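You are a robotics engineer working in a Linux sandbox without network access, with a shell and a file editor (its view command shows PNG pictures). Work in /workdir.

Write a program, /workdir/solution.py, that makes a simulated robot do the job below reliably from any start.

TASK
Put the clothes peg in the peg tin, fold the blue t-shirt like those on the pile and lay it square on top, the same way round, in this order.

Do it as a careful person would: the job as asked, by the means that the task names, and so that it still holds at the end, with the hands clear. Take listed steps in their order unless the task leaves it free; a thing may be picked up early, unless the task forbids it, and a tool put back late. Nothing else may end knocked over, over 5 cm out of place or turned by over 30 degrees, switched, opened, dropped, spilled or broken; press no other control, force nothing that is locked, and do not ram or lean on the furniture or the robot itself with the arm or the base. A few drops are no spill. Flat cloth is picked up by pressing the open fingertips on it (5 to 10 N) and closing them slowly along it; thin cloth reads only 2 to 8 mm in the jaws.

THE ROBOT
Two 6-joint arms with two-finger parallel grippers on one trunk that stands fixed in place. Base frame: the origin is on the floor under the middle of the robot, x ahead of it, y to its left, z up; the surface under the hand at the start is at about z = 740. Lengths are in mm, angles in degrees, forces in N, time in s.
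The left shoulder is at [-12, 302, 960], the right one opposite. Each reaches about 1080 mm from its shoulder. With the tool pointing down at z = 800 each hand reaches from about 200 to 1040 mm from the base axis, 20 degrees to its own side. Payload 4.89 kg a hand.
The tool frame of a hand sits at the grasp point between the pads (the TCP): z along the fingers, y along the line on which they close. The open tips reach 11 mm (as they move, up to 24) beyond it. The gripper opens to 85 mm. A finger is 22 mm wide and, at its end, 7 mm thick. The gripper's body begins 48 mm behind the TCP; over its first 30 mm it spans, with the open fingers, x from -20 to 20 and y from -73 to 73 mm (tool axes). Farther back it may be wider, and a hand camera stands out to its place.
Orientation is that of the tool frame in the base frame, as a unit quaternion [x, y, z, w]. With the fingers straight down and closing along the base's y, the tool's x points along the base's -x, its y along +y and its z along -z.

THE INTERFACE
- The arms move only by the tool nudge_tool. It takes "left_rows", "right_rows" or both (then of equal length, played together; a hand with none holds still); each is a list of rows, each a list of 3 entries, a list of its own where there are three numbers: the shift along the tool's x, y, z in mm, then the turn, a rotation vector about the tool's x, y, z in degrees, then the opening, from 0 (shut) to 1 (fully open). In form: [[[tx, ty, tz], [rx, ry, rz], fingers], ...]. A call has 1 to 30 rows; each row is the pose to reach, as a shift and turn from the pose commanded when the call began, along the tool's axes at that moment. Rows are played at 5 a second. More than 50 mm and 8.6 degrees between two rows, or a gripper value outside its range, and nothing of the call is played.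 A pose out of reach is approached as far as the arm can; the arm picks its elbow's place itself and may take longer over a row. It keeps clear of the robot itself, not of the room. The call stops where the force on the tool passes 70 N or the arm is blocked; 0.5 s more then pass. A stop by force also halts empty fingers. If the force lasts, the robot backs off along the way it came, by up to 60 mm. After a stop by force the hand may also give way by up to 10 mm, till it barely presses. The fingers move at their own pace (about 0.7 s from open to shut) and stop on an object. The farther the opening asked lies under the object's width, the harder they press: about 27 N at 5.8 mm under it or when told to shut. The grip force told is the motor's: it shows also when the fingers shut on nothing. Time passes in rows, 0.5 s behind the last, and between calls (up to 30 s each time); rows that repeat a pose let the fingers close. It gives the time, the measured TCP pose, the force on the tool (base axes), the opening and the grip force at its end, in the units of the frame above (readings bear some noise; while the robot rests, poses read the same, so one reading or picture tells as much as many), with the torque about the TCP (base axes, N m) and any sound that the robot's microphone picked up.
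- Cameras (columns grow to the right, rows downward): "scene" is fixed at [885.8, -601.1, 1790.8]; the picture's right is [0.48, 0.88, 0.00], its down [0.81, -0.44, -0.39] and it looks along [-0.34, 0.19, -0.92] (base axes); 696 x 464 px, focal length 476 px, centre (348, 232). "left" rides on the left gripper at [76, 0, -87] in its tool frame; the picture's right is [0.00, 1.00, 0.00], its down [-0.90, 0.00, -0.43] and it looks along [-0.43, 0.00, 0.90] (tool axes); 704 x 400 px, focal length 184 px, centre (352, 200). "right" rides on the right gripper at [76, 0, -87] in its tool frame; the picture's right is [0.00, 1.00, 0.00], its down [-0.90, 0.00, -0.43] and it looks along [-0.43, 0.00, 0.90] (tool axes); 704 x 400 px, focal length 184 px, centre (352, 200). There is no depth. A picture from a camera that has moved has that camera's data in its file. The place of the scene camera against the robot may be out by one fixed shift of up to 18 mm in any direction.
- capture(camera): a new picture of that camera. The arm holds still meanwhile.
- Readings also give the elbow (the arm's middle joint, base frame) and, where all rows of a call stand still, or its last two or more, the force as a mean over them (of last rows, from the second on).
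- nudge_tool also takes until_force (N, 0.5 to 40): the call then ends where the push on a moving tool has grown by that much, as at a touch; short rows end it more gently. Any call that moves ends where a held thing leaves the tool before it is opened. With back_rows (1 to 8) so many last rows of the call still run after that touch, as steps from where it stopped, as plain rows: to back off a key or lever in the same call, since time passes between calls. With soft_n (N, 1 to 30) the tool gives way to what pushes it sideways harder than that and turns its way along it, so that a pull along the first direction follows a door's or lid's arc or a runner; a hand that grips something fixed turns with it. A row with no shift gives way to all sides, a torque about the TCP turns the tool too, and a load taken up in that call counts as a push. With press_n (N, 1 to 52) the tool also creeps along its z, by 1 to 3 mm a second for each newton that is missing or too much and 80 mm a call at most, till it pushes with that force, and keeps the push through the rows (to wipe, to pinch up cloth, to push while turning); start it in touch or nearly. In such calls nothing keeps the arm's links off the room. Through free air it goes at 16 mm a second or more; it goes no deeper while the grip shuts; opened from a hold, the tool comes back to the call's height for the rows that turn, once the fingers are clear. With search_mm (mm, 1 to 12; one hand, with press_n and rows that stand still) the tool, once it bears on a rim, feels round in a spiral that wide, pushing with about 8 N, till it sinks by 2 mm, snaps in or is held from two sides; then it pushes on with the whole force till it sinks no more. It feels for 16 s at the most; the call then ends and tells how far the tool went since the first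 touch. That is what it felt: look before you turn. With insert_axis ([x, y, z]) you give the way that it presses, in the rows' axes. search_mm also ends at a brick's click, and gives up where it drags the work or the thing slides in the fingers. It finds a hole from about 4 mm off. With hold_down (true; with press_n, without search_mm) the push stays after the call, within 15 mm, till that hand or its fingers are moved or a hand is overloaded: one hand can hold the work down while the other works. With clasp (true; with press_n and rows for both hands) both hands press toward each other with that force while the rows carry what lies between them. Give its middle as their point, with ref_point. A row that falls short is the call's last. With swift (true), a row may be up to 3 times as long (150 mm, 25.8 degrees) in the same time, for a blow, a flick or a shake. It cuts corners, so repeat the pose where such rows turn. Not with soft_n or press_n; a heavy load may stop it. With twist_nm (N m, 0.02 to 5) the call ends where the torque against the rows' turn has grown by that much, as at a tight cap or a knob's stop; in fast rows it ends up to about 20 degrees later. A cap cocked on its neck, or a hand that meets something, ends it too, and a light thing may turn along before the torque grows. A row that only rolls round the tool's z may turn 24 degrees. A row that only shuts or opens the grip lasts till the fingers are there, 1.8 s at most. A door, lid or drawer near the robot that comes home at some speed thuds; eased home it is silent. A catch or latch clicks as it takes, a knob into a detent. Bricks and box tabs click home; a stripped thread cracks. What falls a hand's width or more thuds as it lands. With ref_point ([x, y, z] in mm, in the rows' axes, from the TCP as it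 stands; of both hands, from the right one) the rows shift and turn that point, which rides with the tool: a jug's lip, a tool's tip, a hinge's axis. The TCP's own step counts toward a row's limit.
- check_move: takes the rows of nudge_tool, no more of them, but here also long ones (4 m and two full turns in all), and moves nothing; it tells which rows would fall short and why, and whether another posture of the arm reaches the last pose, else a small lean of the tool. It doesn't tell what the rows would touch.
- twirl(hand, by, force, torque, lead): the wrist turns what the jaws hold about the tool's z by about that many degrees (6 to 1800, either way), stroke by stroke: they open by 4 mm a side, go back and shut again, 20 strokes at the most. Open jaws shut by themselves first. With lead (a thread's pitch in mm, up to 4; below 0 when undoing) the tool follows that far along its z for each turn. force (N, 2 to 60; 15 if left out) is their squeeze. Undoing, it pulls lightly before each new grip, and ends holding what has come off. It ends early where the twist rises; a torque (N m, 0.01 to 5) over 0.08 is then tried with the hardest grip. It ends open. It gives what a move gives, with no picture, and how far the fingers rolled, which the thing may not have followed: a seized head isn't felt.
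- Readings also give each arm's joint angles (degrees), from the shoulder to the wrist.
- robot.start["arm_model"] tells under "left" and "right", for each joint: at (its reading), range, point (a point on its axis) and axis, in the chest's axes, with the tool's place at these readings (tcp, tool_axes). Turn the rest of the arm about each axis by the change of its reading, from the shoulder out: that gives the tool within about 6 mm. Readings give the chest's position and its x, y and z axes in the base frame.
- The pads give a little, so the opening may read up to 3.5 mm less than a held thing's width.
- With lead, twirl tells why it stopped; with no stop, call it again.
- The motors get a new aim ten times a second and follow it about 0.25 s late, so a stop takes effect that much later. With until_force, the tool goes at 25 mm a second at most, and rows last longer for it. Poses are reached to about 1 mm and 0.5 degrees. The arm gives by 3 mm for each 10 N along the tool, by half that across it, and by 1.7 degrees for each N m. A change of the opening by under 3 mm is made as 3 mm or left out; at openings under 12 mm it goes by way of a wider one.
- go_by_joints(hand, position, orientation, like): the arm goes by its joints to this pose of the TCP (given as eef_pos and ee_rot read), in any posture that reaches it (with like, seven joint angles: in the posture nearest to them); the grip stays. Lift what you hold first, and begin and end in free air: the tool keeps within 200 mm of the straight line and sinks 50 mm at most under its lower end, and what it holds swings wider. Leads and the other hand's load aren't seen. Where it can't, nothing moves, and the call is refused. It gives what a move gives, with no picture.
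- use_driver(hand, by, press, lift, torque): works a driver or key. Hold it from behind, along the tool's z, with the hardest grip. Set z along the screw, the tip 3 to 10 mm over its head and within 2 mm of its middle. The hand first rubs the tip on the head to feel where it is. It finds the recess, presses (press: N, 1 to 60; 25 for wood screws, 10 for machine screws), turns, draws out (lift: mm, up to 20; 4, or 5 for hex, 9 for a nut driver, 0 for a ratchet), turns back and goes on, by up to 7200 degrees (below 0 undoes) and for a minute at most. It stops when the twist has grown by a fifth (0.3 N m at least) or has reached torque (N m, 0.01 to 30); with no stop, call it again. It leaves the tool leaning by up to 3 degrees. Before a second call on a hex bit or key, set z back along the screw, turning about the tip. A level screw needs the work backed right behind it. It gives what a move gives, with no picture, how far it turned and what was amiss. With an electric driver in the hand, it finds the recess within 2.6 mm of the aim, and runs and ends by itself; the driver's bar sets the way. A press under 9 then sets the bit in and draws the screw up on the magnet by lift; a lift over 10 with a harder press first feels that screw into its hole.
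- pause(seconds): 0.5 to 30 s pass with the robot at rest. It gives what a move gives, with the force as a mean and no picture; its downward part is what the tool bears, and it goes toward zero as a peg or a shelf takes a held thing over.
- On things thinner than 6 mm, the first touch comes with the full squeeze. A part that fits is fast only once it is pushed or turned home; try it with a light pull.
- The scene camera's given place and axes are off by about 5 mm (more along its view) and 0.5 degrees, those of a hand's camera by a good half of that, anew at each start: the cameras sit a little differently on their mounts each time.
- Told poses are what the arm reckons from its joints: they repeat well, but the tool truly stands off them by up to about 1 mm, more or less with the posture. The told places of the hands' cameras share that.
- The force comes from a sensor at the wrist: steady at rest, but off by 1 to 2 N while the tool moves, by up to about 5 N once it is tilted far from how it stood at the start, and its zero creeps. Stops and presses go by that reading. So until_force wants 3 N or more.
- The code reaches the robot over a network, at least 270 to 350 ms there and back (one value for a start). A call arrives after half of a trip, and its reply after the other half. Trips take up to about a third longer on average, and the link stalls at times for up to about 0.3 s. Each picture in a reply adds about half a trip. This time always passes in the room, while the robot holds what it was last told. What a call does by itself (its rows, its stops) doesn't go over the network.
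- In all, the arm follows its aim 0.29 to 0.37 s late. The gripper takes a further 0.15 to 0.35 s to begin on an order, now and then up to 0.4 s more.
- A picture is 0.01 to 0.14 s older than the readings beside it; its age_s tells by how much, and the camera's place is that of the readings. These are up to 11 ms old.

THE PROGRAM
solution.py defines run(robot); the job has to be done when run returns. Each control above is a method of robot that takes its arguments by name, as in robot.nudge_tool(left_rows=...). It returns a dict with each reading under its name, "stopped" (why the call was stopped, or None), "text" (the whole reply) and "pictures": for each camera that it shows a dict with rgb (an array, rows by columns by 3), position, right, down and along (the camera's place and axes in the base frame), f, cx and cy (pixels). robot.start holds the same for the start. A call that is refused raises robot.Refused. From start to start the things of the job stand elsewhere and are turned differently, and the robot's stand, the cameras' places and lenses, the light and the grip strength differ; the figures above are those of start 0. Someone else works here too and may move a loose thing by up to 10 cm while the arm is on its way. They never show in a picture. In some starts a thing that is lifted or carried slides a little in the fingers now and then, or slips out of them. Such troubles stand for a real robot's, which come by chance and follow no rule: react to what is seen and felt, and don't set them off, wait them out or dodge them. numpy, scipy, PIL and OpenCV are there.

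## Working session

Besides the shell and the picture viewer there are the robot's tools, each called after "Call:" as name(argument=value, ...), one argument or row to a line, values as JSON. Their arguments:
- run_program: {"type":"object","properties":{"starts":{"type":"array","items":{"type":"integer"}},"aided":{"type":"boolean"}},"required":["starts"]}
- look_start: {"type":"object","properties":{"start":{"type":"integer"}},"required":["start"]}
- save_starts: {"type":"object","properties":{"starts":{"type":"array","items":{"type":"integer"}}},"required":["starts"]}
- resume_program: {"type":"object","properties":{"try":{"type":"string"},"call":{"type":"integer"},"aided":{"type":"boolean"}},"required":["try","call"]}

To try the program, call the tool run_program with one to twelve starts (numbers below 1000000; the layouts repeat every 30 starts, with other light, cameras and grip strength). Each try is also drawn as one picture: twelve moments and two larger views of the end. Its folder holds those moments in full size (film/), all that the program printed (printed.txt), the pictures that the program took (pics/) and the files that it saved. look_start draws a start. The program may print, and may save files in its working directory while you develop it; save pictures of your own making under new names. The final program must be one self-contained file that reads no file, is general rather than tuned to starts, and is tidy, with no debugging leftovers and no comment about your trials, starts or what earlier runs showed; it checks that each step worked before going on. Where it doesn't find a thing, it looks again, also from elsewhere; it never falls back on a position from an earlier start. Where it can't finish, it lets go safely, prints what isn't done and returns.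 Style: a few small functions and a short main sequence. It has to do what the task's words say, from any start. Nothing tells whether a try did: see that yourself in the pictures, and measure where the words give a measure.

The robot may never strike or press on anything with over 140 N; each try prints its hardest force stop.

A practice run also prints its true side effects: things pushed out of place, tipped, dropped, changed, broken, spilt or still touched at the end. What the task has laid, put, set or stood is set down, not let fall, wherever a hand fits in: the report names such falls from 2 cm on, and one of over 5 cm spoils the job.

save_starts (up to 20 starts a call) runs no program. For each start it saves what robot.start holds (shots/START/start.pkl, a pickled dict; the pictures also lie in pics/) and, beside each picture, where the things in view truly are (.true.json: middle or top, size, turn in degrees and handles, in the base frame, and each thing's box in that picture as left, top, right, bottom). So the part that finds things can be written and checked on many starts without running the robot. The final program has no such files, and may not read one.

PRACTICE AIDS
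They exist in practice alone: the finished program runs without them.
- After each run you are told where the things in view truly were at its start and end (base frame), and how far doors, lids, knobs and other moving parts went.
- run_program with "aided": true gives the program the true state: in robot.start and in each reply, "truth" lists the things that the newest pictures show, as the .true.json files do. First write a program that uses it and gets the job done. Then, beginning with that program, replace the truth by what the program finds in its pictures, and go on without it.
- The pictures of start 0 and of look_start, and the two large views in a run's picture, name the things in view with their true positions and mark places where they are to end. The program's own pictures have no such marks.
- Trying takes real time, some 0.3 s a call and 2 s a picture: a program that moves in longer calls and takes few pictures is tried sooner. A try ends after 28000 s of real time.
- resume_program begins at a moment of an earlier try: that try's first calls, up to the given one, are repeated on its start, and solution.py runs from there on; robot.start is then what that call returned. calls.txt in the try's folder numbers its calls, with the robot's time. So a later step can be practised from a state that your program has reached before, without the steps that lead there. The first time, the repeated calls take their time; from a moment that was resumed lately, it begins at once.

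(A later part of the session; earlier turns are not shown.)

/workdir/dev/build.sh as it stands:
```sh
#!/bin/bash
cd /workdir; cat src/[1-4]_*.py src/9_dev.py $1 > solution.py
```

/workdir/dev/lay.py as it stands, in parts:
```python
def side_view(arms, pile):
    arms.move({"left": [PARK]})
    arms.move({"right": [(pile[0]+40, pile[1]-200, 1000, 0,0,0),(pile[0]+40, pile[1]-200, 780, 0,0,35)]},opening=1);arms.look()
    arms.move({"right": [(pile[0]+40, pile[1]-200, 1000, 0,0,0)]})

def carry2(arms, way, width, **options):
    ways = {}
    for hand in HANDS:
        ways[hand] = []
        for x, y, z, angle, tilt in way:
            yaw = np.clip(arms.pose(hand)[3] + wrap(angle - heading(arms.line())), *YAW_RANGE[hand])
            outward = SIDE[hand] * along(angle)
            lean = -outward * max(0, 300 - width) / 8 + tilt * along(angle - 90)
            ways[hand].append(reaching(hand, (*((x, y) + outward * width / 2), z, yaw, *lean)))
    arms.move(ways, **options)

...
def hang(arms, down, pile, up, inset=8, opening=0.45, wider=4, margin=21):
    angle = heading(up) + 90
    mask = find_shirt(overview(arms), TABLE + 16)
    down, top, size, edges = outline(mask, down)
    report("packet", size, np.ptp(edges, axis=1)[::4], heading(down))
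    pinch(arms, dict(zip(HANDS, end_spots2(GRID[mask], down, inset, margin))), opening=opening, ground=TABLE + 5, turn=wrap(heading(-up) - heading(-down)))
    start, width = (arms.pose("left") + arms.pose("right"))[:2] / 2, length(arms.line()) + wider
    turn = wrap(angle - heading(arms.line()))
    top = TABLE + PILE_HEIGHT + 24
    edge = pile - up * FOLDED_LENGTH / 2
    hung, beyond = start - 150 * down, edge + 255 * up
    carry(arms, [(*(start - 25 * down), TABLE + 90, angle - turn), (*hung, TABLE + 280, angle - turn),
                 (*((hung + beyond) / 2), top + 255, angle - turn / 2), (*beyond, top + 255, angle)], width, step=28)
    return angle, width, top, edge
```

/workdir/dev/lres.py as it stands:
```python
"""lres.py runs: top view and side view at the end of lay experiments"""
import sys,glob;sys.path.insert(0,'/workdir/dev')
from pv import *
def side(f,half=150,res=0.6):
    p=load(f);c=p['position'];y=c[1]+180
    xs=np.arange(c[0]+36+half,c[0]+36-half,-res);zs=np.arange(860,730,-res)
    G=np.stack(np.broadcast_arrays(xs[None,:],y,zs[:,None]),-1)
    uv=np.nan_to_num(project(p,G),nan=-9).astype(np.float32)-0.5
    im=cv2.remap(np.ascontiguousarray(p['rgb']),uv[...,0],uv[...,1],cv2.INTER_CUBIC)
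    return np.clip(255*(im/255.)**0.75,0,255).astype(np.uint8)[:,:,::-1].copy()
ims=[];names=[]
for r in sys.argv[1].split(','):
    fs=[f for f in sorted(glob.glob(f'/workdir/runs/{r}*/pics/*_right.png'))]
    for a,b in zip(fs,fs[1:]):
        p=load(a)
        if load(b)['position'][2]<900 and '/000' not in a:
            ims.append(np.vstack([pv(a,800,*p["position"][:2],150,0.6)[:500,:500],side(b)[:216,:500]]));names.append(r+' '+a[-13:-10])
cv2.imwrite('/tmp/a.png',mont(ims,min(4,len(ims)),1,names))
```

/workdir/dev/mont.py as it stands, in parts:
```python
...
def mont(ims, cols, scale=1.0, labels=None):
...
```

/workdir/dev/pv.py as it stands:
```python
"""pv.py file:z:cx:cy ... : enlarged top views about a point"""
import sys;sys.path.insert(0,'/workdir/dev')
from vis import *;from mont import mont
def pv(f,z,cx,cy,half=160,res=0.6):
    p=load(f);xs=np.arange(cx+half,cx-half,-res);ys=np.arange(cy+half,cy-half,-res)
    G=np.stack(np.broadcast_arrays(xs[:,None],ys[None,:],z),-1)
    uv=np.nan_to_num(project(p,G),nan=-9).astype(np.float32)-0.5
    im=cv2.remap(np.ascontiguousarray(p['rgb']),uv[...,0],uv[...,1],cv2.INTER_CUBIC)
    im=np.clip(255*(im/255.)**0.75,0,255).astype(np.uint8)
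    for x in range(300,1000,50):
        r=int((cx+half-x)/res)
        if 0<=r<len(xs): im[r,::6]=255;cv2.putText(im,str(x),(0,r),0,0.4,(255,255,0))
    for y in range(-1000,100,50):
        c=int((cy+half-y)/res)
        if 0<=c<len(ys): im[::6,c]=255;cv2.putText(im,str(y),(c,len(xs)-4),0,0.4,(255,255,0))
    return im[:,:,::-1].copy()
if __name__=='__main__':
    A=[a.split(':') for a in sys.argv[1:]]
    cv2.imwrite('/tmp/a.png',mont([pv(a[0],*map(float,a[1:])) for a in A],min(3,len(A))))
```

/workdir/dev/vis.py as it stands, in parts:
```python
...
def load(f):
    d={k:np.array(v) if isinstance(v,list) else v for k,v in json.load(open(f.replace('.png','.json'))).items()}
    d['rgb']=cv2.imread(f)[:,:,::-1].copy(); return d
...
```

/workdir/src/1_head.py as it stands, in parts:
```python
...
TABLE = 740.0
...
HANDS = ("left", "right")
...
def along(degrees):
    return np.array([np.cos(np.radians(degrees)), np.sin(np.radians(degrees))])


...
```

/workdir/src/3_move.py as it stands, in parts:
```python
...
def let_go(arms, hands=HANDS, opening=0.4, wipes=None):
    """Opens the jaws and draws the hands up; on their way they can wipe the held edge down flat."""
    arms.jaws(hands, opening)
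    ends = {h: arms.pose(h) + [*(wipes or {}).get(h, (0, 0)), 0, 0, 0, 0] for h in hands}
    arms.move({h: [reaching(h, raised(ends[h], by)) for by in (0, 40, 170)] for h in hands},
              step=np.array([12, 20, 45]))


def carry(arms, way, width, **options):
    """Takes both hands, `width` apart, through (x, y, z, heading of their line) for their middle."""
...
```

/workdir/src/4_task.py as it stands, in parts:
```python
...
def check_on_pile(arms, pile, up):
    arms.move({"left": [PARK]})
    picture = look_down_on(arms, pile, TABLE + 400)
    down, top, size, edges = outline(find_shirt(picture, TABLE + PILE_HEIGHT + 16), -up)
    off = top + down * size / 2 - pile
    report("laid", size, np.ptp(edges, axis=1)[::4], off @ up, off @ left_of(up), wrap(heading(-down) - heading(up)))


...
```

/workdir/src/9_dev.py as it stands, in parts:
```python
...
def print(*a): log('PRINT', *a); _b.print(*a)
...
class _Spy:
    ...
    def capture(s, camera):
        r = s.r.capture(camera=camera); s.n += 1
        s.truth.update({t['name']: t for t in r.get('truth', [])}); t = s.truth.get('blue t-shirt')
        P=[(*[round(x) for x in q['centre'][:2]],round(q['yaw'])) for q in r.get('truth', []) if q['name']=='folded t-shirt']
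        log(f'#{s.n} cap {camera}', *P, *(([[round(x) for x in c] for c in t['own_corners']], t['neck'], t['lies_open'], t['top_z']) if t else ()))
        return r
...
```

```bash
cd /workdir; cut -c1-200 runs/023_start10/log.txt | grep -E 'cap|^R|pinch|carry'; python dev/lres.py 021,023
```

```text
#2 cap right [[585, -7, 761], [520, 6, 757], [583, -78, 751], [484, -56, 758]] [534.0, 18.0, 743.0] 0.25 800.0
R packet 213.0 [172.0, 171.0, 169.0, 164.0, 161.0, 169.0] -99.0
#3 [8 t=294] pinch<hang l [550, -185, 774, -7, -22, 3] F[0, -1, 7] g38.7/0 r [460, -179, 775, -7, 34, -5] F[0, 0, 2] g38.4/0 gap39/107 
#4 [57 t=302] pinch<hang l [550, -186, 774, -7, -22, 3] F[-1, 0, 8] g4.5/24 r [462, -180, 774, -7, 34, -4] F[0, 1, 8] g7.0/4 gap38/106 
#5 [93 t=308] carry<hang l [625, -303, 1058, 91, 2, -26] F[0, 0, -1] g3.8/24 r [633, -391, 1058, 91, -2, 26] F[0, 1, 0] g3.2/23 gap33/176 
#6 cap scene (489, -354, -85) (493, -348, -85) [[612, -267, 858], [610, -391, 833], [633, -315, 867], [629, -383, 890]] [641.0, -351.0, 814.0] 0.1 1047.0
#7 [126 t=314] carry2<entry l [394, -317, 820, 89, 2, -26] F[3, -2, 2] g3.8/24 r [399, -408, 821, 90, -2, 26] F[1, 1, 2] g3.2/24 gap38/165 
#12 cap right (485, -355, -86) (489, -348, -85) [[557, -266, 787], [573, -410, 791], [559, -326, 788], [536, -399, 794]] [601.0, -363.0, 780.0] 0.29 821.0
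R laid 244.0 [192.0, 208.0, 201.0, 192.0, 186.0, 176.0, 51.0, 139.0] -0.66 -3.0 -13.0
#15 cap right (485, -355, -86) (489, -348, -85) [[557, -266, 787], [573, -410, 791], [559, -326, 788], [536, -399, 794]] [601.0, -363.0, 780.0] 0.29 821.0
```

View /tmp/a.png

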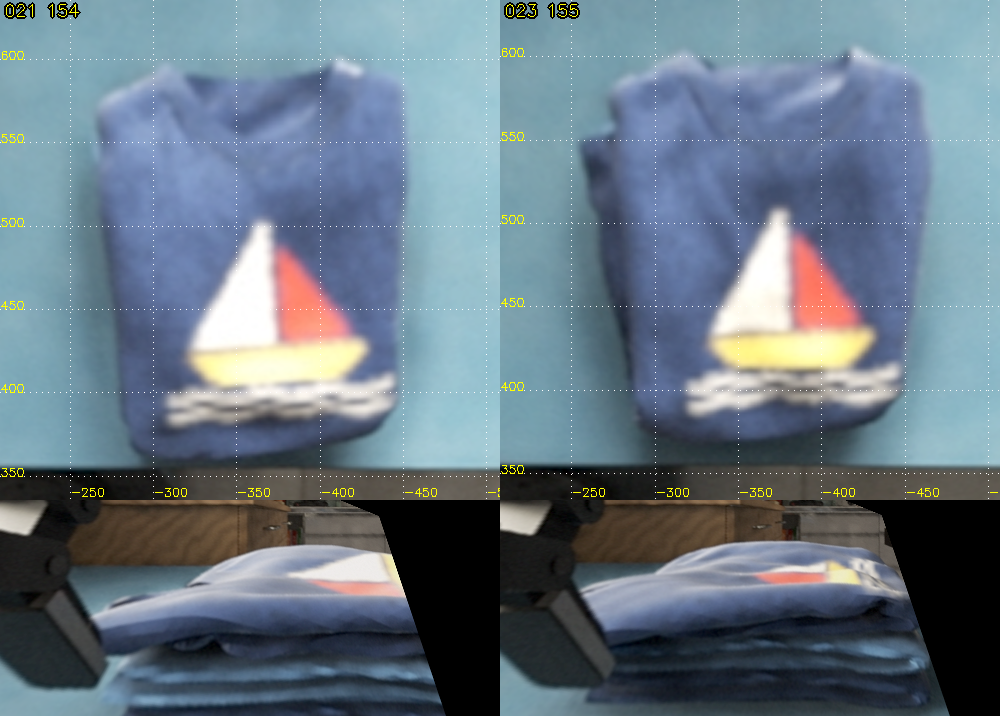

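```bash
cd /workdir; python - <<'EOF'
s=open('dev/lay.py').read()
s=s.replace("lean = -outward * max(0, 300 - width) / 8 + tilt","lean = -outward * (LEAN or max(0, 300 - width) / 8) + tilt")
s=s.replace("""    carry(arms, [(*(start - 25 * down), TABLE + 90, angle - turn), (*hung, TABLE + 280, angle - turn),
                 (*((hung + beyond) / 2), top + 255, angle - turn / 2), (*beyond, top + 255, angle)], width, step=28)""","""    carry2(arms, [(*(start - 25 * down), TABLE + 90, angle - turn, 0), (*hung, TABLE + 280, angle - turn, 0),
                 (*((hung + beyond) / 2), top + 255, angle - turn / 2, 0), (*beyond, top + 255, angle, 0)], width, step=28)""")
s="\nLEAN=0\n"+s
open('dev/lay.py','w').write(s)
EOF
cat > dev/e4.py <<'EOF'
def entry(arms):
    global LEAN
    LEAN=36
    pile, up = np.array([486., -356]), along(4)
    angle, width, top, edge = hang(arms, along(-95), pile, up, inset=10, opening=0.5, wider=0, margin=22)
    arms.robot.capture('scene')
    carry2(arms, [(*(edge + 255 * up), top + 165, angle, 0), (*(edge + 60 * up), top + 38, angle, 0), (*(edge + 22 * up), top + 14, angle, 0)],
          width, step=np.array([20, 22, 15]))
    let_go(arms, opening=0.2, wipes={h: -40 * up for h in HANDS})
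    check_on_pile(arms, pile, up)
    side_view(arms, pile)
EOF
cat dev/lay.py dev/e4.py > /tmp/e.py; dev/build.sh /tmp/e.py
```

```text
(no output)
```

Call:
resume_program(
  try="020_start10",
  call=107,
  aided=true,
)

```text
start 10: the program ran to its end; ended at 333 s after 16 calls; force stops 0; side effects: tee pile was pushed out of place; picture: runs/024_start10/film.png
truly, at the start (base frame, mm): clothes peg middle [549.0, -59.0, 748.0], turned -88.0 degrees; peg tin middle [713.0, -731.0, 765.0], turned -85.0 degrees; blue t-shirt middle [555.0, -389.0, 772.0], its own corners (two of the hem, then the upper outer ends) [[634.0, -385.0, 741.0], [562.0, -393.0, 741.0], [506.0, -291.0, 741.0], [610.0, -466.0, 741.0]], the middle of its top edge [471.0, -366.0, 745.0], 21% lying open; coffee jug middle [827.0, 200.0, 975.0], turned 0.0 degrees
truly, at the end (base frame, mm): clothes peg middle [713.0, -731.0, 752.0], turned 0.0 degrees; peg tin middle [713.0, -731.0, 765.0], turned -85.0 degrees; blue t-shirt middle [478.0, -353.0, 799.0], its own corners (two of the hem, then the upper outer ends) [[538.0, -283.0, 783.0], [564.0, -370.0, 783.0], [521.0, -291.0, 807.0], [530.0, -390.0, 796.0]], the middle of its top edge [599.0, -342.0, 782.0], 26% lying open; folded t-shirt middle [487.0, -354.0, 771.0], turned -85.0 degrees; folded t-shirt middle [491.0, -347.0, 750.0], turned -85.0 degrees; coffee jug middle [827.0, 200.0, 975.0], turned 0.0 degrees; tablet dish middle [690.0, 395.0, 910.0], turned 180.0 degrees
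```

```bash
cd /workdir; cut -c1-200 runs/024_start10/log.txt | grep -E 'cap|^R|pinch|carry'; python dev/lres.py 024; python - <<'EOF'
import cv2,glob,numpy as np
a=cv2.imread('/tmp/a.png')
ims=[cv2.resize(cv2.imread([f for f in sorted(glob.glob(f'/workdir/runs/{r}*/pics/*scene.png')) if '/000' not in f][-1])[120:330,240:450],(a.shape[0],)*2,interpolation=cv2.INTER_CUBIC) for r in('023','024')]
cv2.imwrite('/tmp/a.png',np.hstack([a]+ims))
EOF
```

```text
#2 cap right [[585, -7, 761], [520, 6, 757], [583, -78, 751], [484, -56, 758]] [534.0, 18.0, 743.0] 0.25 800.0
R packet 213.0 [172.0, 171.0, 171.0, 163.0, 161.0, 169.0] -99.0
#3 [9 t=294] pinch<hang l [568, -184, 772, -7, -12, 2] F[1, 0, 4] g42.9/0 r [443, -174, 773, -7, 22, -3] F[0, 1, 2] g42.9/0 gap34/99 
#4 [64 t=301] pinch<hang l [568, -185, 774, -7, -12, 2] F[0, -1, 7] g6.4/20 r [443, -174, 773, -7, 22, -3] F[0, 2, 7] g6.1/11 gap35/102 
#5 [108 t=308] carry2<hang l [623, -282, 1058, 92, 3, -36] F[1, 0, -1] g5.1/17 r [632, -408, 1059, 92, -3, 36] F[0, 1, 1] g3.5/24 gap83/133 
#6 cap scene (489, -354, -85) (493, -348, -85) [[604, -283, 875], [607, -354, 863], [644, -292, 917], [638, -375, 905]] [626.0, -335.0, 828.0] 0.09 1063.0
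#7 [136 t=313] carry2<entry l [392, -300, 822, 92, 2, -36] F[2, -2, 2] g5.1/17 r [402, -426, 820, 92, -2, 36] F[1, 1, 2] g3.5/24 gap83/136 
#12 cap right (487, -354, -85) (491, -347, -85) [[538, -283, 783], [564, -370, 783], [521, -291, 807], [530, -390, 796]] [599.0, -342.0, 782.0] 0.26 822.0
R laid 255.0 [175.0, 175.0, 173.0, 171.0, 165.0, 163.0, 39.0, 147.0] -2.0 3.0 -8.0
#15 cap right (487, -354, -85) (491, -347, -85) [[538, -283, 783], [564, -370, 783], [521, -291, 807], [530, -390, 796]] [599.0, -342.0, 782.0] 0.26 822.0
```

View /tmp/a.png

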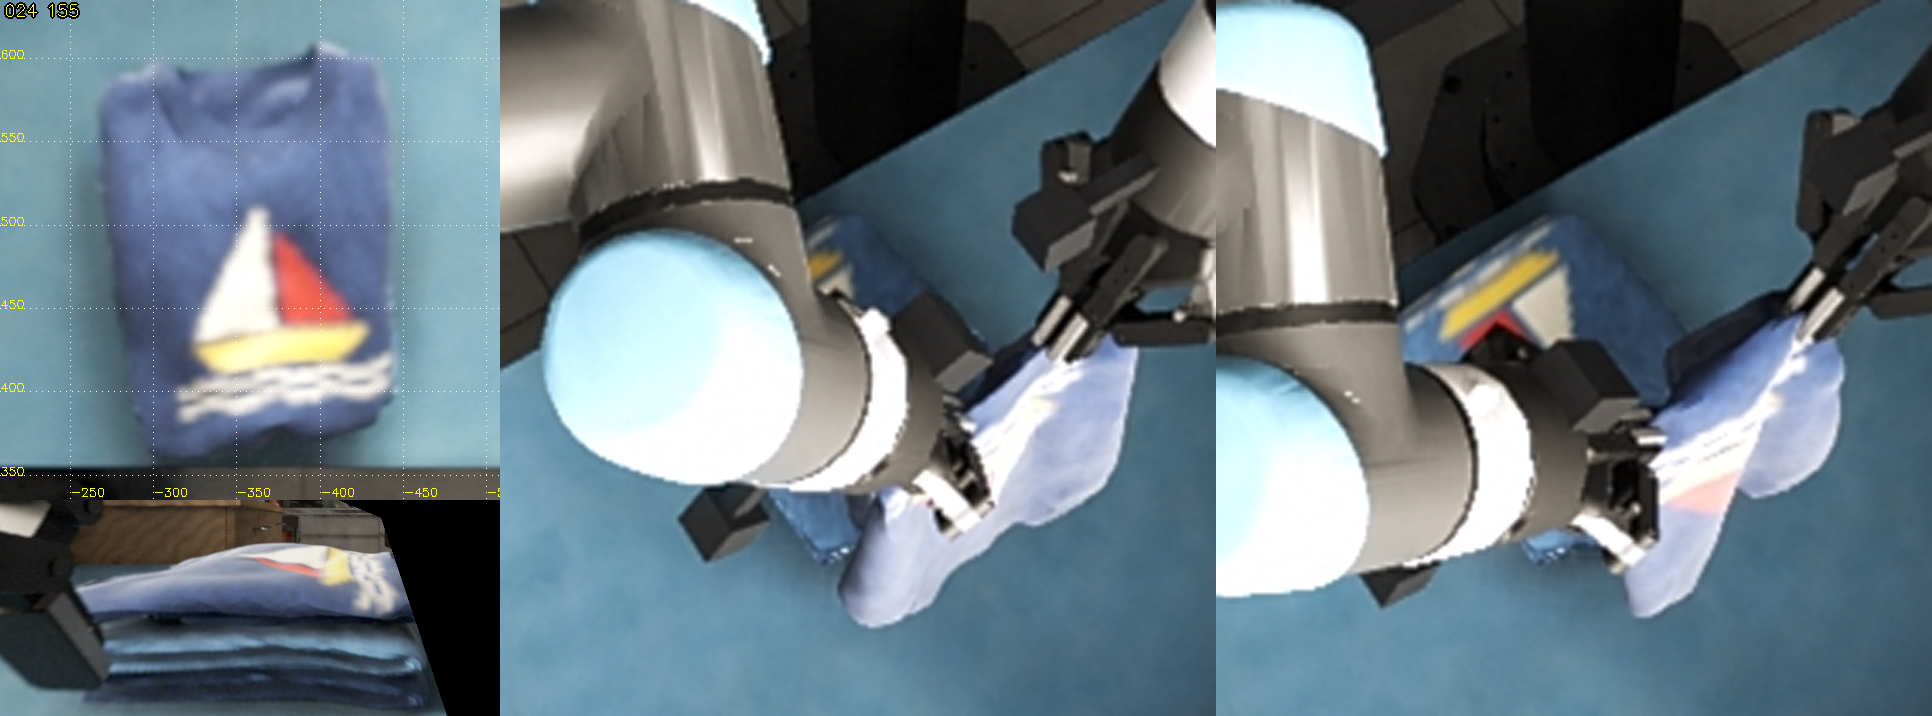

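```bash
cd /workdir; for s in 2 7 14 5 13; do echo == $s; grep -E '^R (state|first|strip)|PRINT' runs/017_start$s/log.txt | cut -c1-90 | tr '\n' ';'; echo; done; python dev/seq.py 017 2,7,14
```

```text
== 2
R state 0.68 0.2 False False -102.0;R state 0.95 0.58 False False 132.0;R state 0.82 0.79 True False 168.0;PRINT Setback: the shirt's outline is not where it should be;R state 0.82 0.79 True 1.0 168.0;R state 0.95 0.68 True False -141.0;PRINT Setback: the cloth is out of reach;R state 0.95 0.67 True False -138.0;PRINT Setback: the cloth is out of reach;R state 0.95 0.67 True 1.0 -138.0;R state 0.93 0.65 True False -144.0;R state 0.82 0.84 False False -87.0;PRINT Not done: the t-shirt does not lie folded on the pile.;
== 7
R state 0.66 0.2 False False -90.0;R state 0.96 0.69 False False 141.0;R state 0.83 0.87 False False 12.0;R state 0.85 0.76 False 0.0 12.0;R state 0.88 0.74 False 0.0 141.0;PRINT Setback: the shirt's outline is not where it should be;R state 0.88 0.74 False 1.0 141.0;R state 0.91 0.52 True False 120.0;R state 0.86 0.9 False False 96.0;R state 0.84 0.89 True 0.0 105.0;PRINT Not done: the t-shirt does not lie folded on the pile.;
== 14
R state 0.58 0.19 False False -87.0;R state 0.84 0.55 False False 123.0;R state 0.9 0.94 False False 93.0;R state 0.83 0.87 True 0.0 96.0;R state 0.82 0.86 False 0.0 0.0;R state 0.95 0.96 False 0.0 18.0;PRINT Setback: the cloth is out of reach;R state 0.95 0.96 False 0.0 18.0;PRINT Setback: the cloth is out of reach;R state 0.95 0.96 False 0.0 18.0;PRINT Setback: the cloth is out of reach;R state 0.95 0.96 False 0.0 18.0;PRINT Setback: the cloth is out of reach;PRINT Not done: the t-shirt does not lie folded on the pile.;
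== 5
R state 0.6 0.17 False False 147.0;R state 0.93 0.72 True False 138.0;R state 0.83 0.88 False False 90.0;R state 0.37 0.42 False 0.0 -39.0;PRINT Setback: the shirt's outline is not where it should be;R state 0.37 0.42 False 0.0 -39.0;PRINT Setback: the shirt's outline is not where it should be;R state 0.37 0.42 False 1.0 -39.0;R state 0.92 0.66 True False 138.0;R state 0.87 0.92 False False 93.0;R state 0.89 0.94 True 0.0 93.0;R first side 88.0 218.0 420.0 0.96 0.75;R strip 427.0 [166.0, 170.0, 162.0, 162.0, 162.0, 164.0, 168.0, 162.0] 90.0;PRINT Done.;
== 13
R state 0.72 0.19 False False 75.0;R state 0.81 0.53 False False -15.0;R state 0.86 0.86 True False 111.0;R state 0.85 0.83 False 0.0 93.0;PRINT Setback: the shirt's outline is not where it should be;R state 0.85 0.83 False 0.0 93.0;PRINT Setback: the shirt's outline is not where it should be;R state 0.85 0.83 False 0.0 93.0;R state 0.89 0.84 True 0.0 111.0;R first side 90.0 236.0 415.0 0.97 0.75;R strip 424.0 [184.0, 186.0, 182.0, 176.0, 170.0, 168.0, 168.0, 178.0] 91.0;PRINT Done.;
```

View /tmp/a.png

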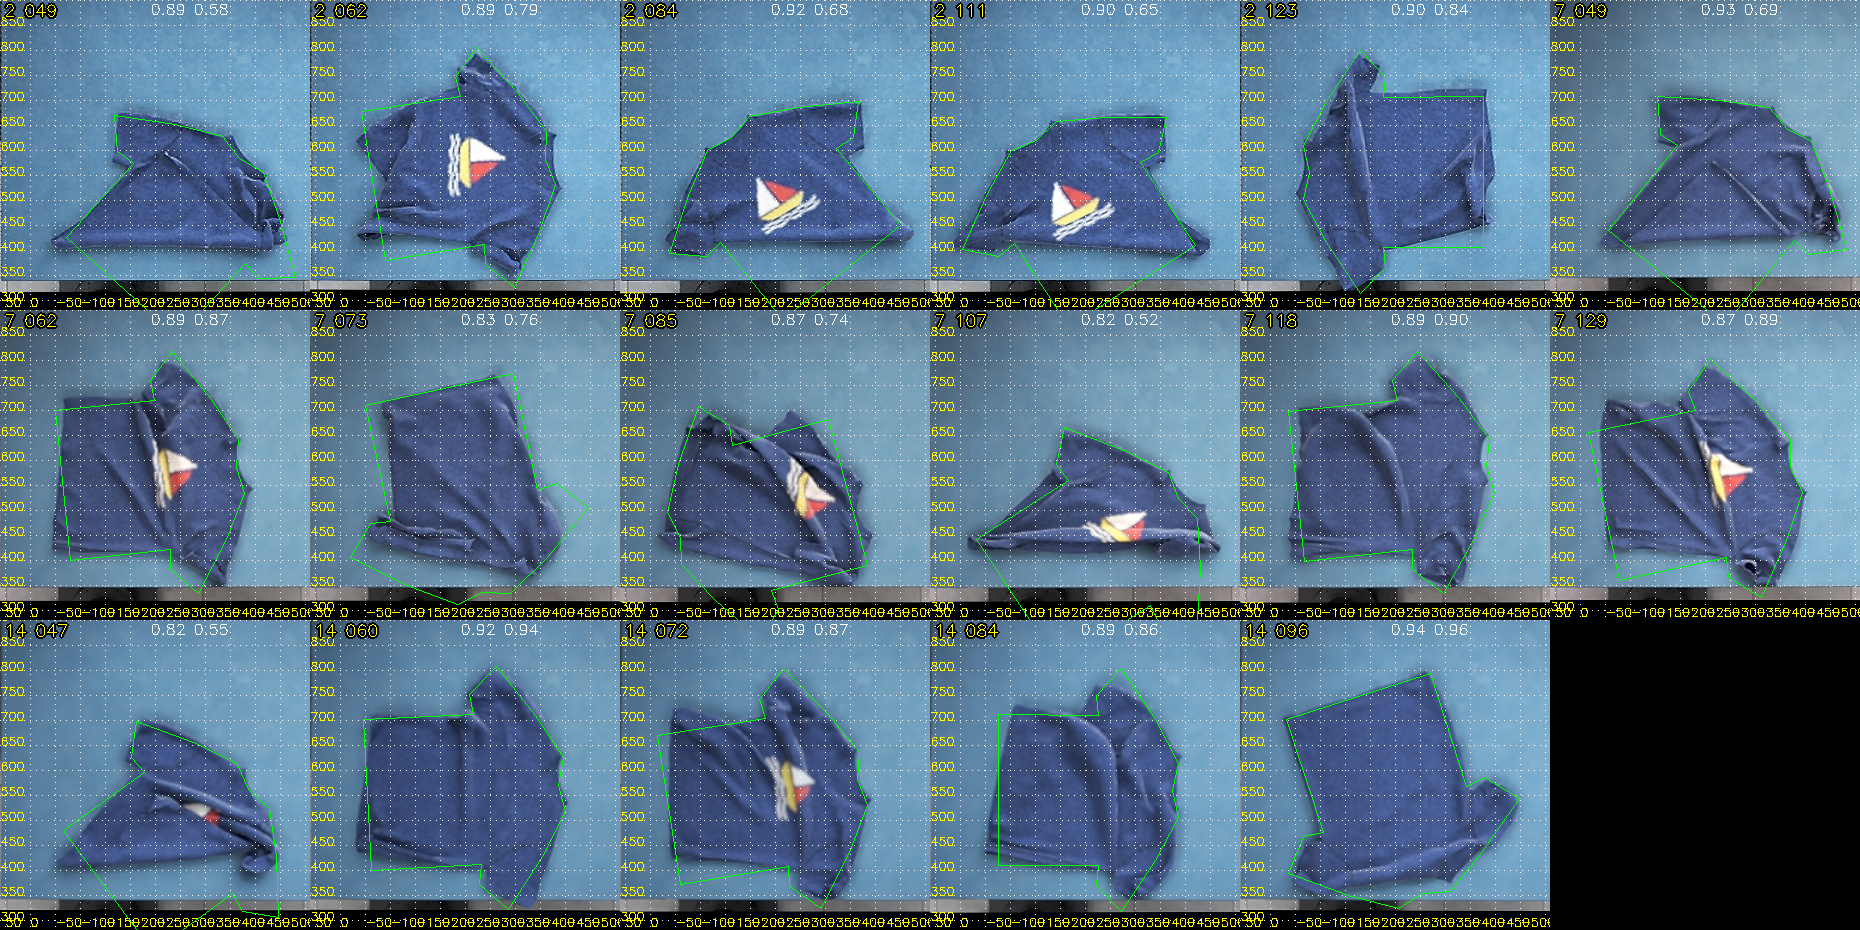

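```bash
cd /workdir; tail -32 runs/017_start13/log.txt | cut -c1-210 | grep -vE 'overview|look_down'; python - <<'EOF'
import sys,glob;sys.path.insert(0,'/workdir/dev')
from pv import *
ims=[];names=[]
fs=sorted(glob.glob('/workdir/runs/017_start13/pics/*_right.png'))
for f in fs[-8:]:
    p=load(f)
    if p['position'][2]<1280: ims.append(pv(f,785,*p['position'][:2],170,0.8));names.append(f[-13:-10])
cv2.imwrite('/tmp/a.png',mont(ims,4,1,names))
import json
print(json.dumps([t for t in json.load(open(glob.glob('/workdir/shots/13/pics/*scene.true.json')[0])) if 'shirt' in t['name']])[:1800])
EOF
```

```text
#100 [1998 t=310] let_go<make_room l [427, -45, 776, 0, 19, 0] F[0, 0, 0] g34.0/0 r [572, -45, 775, 1, -19, 0] F[-1, 1, 0] g34.4/0 gap63/34 
#101 [2011 t=313] let_go<make_room l [426, -45, 945, 0, 19, 0] F[0, 0, -2] g34.0/0 r [571, -46, 945, 1, -19, 0] F[-1, 1, 0] g34.4/0 gap64/92 
#103 cap right [[431, -204, 753], [580, -196, 766], [493, -154, 763], [520, -173, 752]] [499.0, -268.0, 744.0] 0.3 780.0
#105 cap right [[431, -204, 753], [580, -196, 766], [493, -154, 763], [520, -173, 752]] [499.0, -268.0, 744.0] 0.3 780.0
#106 [2031 t=328] slide_pile<put_shirt_on_pile r [514, -854, 763, 92, -1, 15] F[1, -2, 4] g85.7/0 gap690/263 
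#107 [2043 t=333] slide_pile<put_shirt_on_pile r [498, -545, 759, 92, -1, 15] F[0, 0, 0] g85.1/0 gap573/263 
#108 [2047 t=336] slide_pile<put_shirt_on_pile r [499, -576, 960, 92, 0, 15] F[0, 0, 0] g85.1/0 gap533/263 
#110 cap right [[431, -204, 753], [580, -196, 766], [493, -154, 763], [520, -173, 752]] [499.0, -268.0, 744.0] 0.3 780.0
#112 cap right [[431, -204, 753], [580, -196, 766], [493, -154, 763], [520, -173, 752]] [499.0, -268.0, 744.0] 0.3 780.0
R packet 242.0 [188.0, 190.0, 192.0, 192.0, 194.0, 192.0, 194.0, 170.0] 91.0
#113 [2062 t=347] pinch<pinch_packet l [426, -45, 773, 2, 0, 0] F[-1, 0, 5] g38.0/0 r [571, -39, 775, 2, -22, -1] F[0, 1, 0] g38.0/0 gap34/27 
#114 [2134 t=355] pinch<pinch_packet l [425, -45, 774, 2, 0, 0] F[-1, 0, 7] g4.4/23 r [569, -39, 771, 2, -22, -1] F[0, 0, 9] g3.6/7 gap32/27 
#115 [2177 t=361] carry<lay_on_pile l [643, -355, 1074, -86, 13, -35] F[0, 2, -4] g3.6/23 r [652, -504, 1071, -86, -2, 19] F[0, 1, -1] g2.9/5 gap88/188 
#116 [2214 t=367] carry<lay_on_pile l [394, -370, 820, -86, 1, -19] F[1, 2, 0] g3.6/23 r [402, -517, 821, -87, -1, 19] F[1, 0, 0] g2.9/5 gap65/221 
#117 [2229 t=368] let_go<lay_on_pile l [394, -370, 820, -86, 1, -19] F[0, 2, -1] g33.6/0 r [402, -517, 821, -87, -1, 19] F[0, 0, 0] g34.0/0 gap65/221 
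#118 [2241 t=371] let_go<lay_on_pile l [394, -370, 989, -86, 1, -19] F[0, 2, -1] g33.6/0 r [402, -517, 990, -87, -1, 19] F[0, 1, 0] g34.0/0 gap65/325 
#119 [2244 t=374] check_on_pile<put_shirt_on_pile l [420, 130, 1129, 0, 0, 0] F[0, 0, -1] g33.6/0 gap498/261 
#121 cap right [[513, -356, 788], [525, -526, 783], [597, -498, 778], [565, -453, 783]] [609.0, -419.0, 742.0] 0.33 822.0
R laid 233.0 [223.0, 221.0, 211.0, 205.0, 194.0, 182.0, 172.0] 6.0 -0.2 -0.16
#122 [2273 t=386] slide_pile<put_shirt_on_pile r [496, -431, 765, -88, 1, -15] F[0, 5, 8] g86.8/1 gap397/262 
#123 [2329 t=391] slide_pile<put_shirt_on_pile r [512, -725, 765, -88, 1, -15] F[0, 9, 17] g84.4/0 gap612/262 
#124 [2339 t=393] slide_pile<put_shirt_on_pile r [512, -697, 953, -88, 0, -15] F[0, 1, 0] g85.1/0 gap545/262 
#125 [2340 t=394] check_on_pile<put_shirt_on_pile l [420, 130, 1130, 0, 0, 0] F[-1, 0, 0] g33.6/0 gap545/262 
#127 cap right [[535, -754, 788], [565, -923, 782], [635, -888, 772], [598, -846, 783]] [647.0, -802.0, 742.0] 0.33 821.0
R laid 240.0 [222.0, 218.0, 218.0, 208.0, 199.0, 185.0, 175.0, 157.0] 22.0 -3.0 5.0
PRINT Done.Traceback (most recent call last):
  File "<stdin>", line 10, in <module>
TypeError: string indices must be integers, not 'str'
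```

View /tmp/a.png

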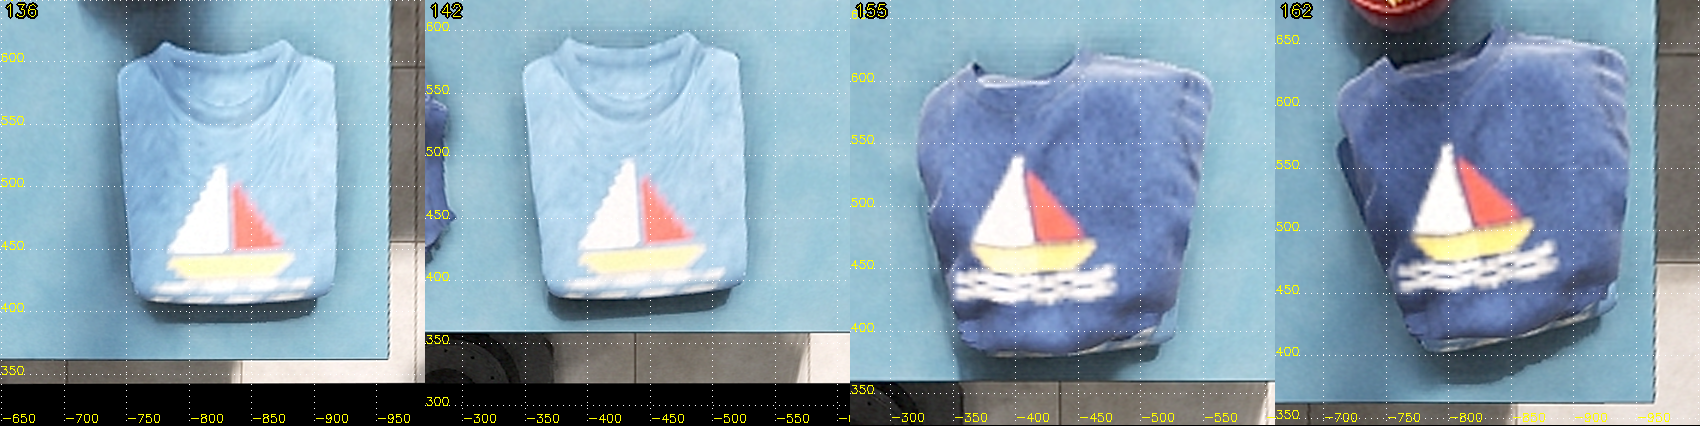

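```bash
cd /workdir; for s in 0 1 3 4 5 6 10 13 18; do echo == $s; grep -E '^R (first|strip|packet|laid)' runs/017_start$s/log.txt | sed 's/\.0//g' | cut -c3-90 | head -n -1; done; python - <<'EOF'
import json,glob
d=json.load(open(glob.glob('/workdir/shots/13/pics/*scene.true.json')[0]))
print(json.dumps(d)[:1800])
EOF
```

```text
== 0
first side 85 206 424 0.95 0.76
strip 431 [174, 172, 168, 166, 166, 162, 162, 160] 91
packet 230 [176, 178, 178, 176, 178, 182, 182] 91
packet 237 [176, 177, 183, 177, 180, 182, 179] 85
laid 237 [198, 192, 194, 196, 194, 190, 184] -0.41 -10 0.87
== 1
first side 90 235 427 0.97 0.79
strip 430 [186, 178, 170, 168, 170, 166, 166, 162] -91
packet 216 [184, 183, 180, 180, 178, 181, 177] -84
laid 237 [200, 202, 198, 192, 186, 176, 172] -7 -14 -5
== 3
first side 93 234 414 0.95 0.77
strip 428 [172, 172, 170, 170, 170, 174, 172, 170] 91
packet 229 [173, 175, 177, 177, 177, 177, 177] 94
packet 238 [176, 178, 182, 180, 178, 174, 168] 90
laid 226 [192, 190, 196, 190, 178, 176, 164] 2 -5 -3
== 4
first side 86 224 429 0.95 0.78
strip 436 [168, 166, 164, 160, 160, 158, 164, 160] 91
packet 231 [167, 168, 166, 164, 162, 164, 162] 93
packet 239 [172, 168, 176, 176, 172, 174, 162, 154] 88
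laid 244 [178, 180, 188, 184, 176, 172, 166, 164] -3 -15 -4
== 5
first side 88 218 420 0.96 0.75
strip 427 [166, 170, 162, 162, 162, 164, 168, 162] 90
packet 218 [168, 174, 172, 168, 168, 168, 166] 89
packet 229 [170, 176, 178, 174, 174, 174, 174] 89
laid 235 [196, 190, 186, 178, 170, 158, 37] -08 -15 8
== 6
first side 94 216 425 0.95 0.78
strip 430 [188, 180, 172, 168, 168, 168, 168, 164] 90
packet 221 [187, 185, 182, 177, 175, 175, 173] 96
packet 229 [188, 186, 186, 186, 182, 180, 176] 91
laid 225 [197, 197, 191, 185, 181, 177, 171] -0.16 -4 -3
== 10
first side 79 232 422 0.95 0.77
strip 433 [170, 168, 162, 160, 160, 160, 160, 160] -88
packet 222 [170, 170, 168, 168, 170, 170, 168] -90
laid 241 [197, 193, 193, 187, 179, 171, 167, 158] -0.44 6 -5
== 13
first side 90 236 415 0.97 0.75
strip 424 [184, 186, 182, 176, 170, 168, 168, 178] 91
packet 234 [186, 190, 190, 192, 192, 190, 184] 92
packet 242 [188, 190, 192, 192, 194, 192, 194, 170] 91
laid 233 [223, 221, 211, 205, 194, 182, 172] 6 -0.2 -0.16
== 18
first side 88 218 430 0.97 0.76
strip 428 [174, 166, 162, 160, 160, 162, 162, 158] -91
packet 216 [173, 173, 173, 173, 173, 171, 173] -96
laid 232 [202, 214, 216, 210, 194, 190, 168] 5 5 0.23
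{"time_s": 0.0, "things": [{"name": "clothes peg", "centre": [526.0, -74.0, 748.0], "size": [72.0, 20.0, 16.0], "yaw": -64.0, "tilt": 0, "foot_top_z": [740.0, 756.0], "box": [316, 313, 328, 339]}, {"name": "peg tin", "centre": [718.0, -758.0, 765.0], "size": [100.0, 100.0, 50.0], "yaw": -97.0, "tilt": 0, "foot_top_z": [740.0, 790.0], "box": [283, 79, 317, 116]}, {"name": "blue t-shirt", "centre": [557.0, -367.0, 774.0], "corners": [[564.0, -487.0, 751.0], [662.0, -396.0, 742.0], [559.0, -274.0, 747.0], [454.0, -358.0, 747.0]], "top_z": 857.0, "own_corners": [[565.0, -323.0, 741.0], [585.0, -374.0, 742.0], [567.0, -483.0, 741.0], [500.0, -327.0, 741.0]], "lies_open": 0.18, "neck": [557.0, -397.0, 796.0], "box": [295, 188, 363, 257]}, {"name": "coffee jug", "centre": [827.0, 200.0, 975.0], "size": [129.0, 90.0, 150.0], "yaw": 0.0, "tilt": 0, "foot_top_z": [900.0, 1050.0], "handles": [[884.0, 200.0, 985.0]], "box": [115, 410, 198, 464]}, {"name": "folded t-shirt", "centre": [509.0, -836.0, 771.0], "size": [189.0, 229.0, 21.0], "yaw": -89.0, "tilt": 0, "foot_top_z": [761.0, 782.0], "box": [336, 96, 394, 113]}, {"name": "folded t-shirt", "centre": [512.0, -835.0, 750.0], "size": [189.0, 229.0, 21.0], "yaw": -90.0, "tilt": 0, "foot_top_z": [738.0, 762.0], "box": [337, 106, 398, 117]}, {"name": "radio tuning knob", "centre": [949.0, 141.0, 956.0], "handles": [[947.0, 141.0, 956.0]], "moves": "turns", "axis": [1.0, 0.0, 0.0], "pivot": [957.0, 141.0, 956.0], "now": 0.0, "shut_open": [0.0, 270.0], "box": [106, 393, 121, 407]}, {"name": "radio volume knob", "centre": [949.0, 188.0, 956.0], "handles": [[947.0, 188.0, 956.0]], "moves": "turns", "axis": [1.0, 0.0, 0.0], "pivot": [957.0, 188.0, 956.0], "now": 0.0, "shut_open": [0.0, 270.0], "box": [100, 414, 115, 429]}, {"name": "tabl
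```

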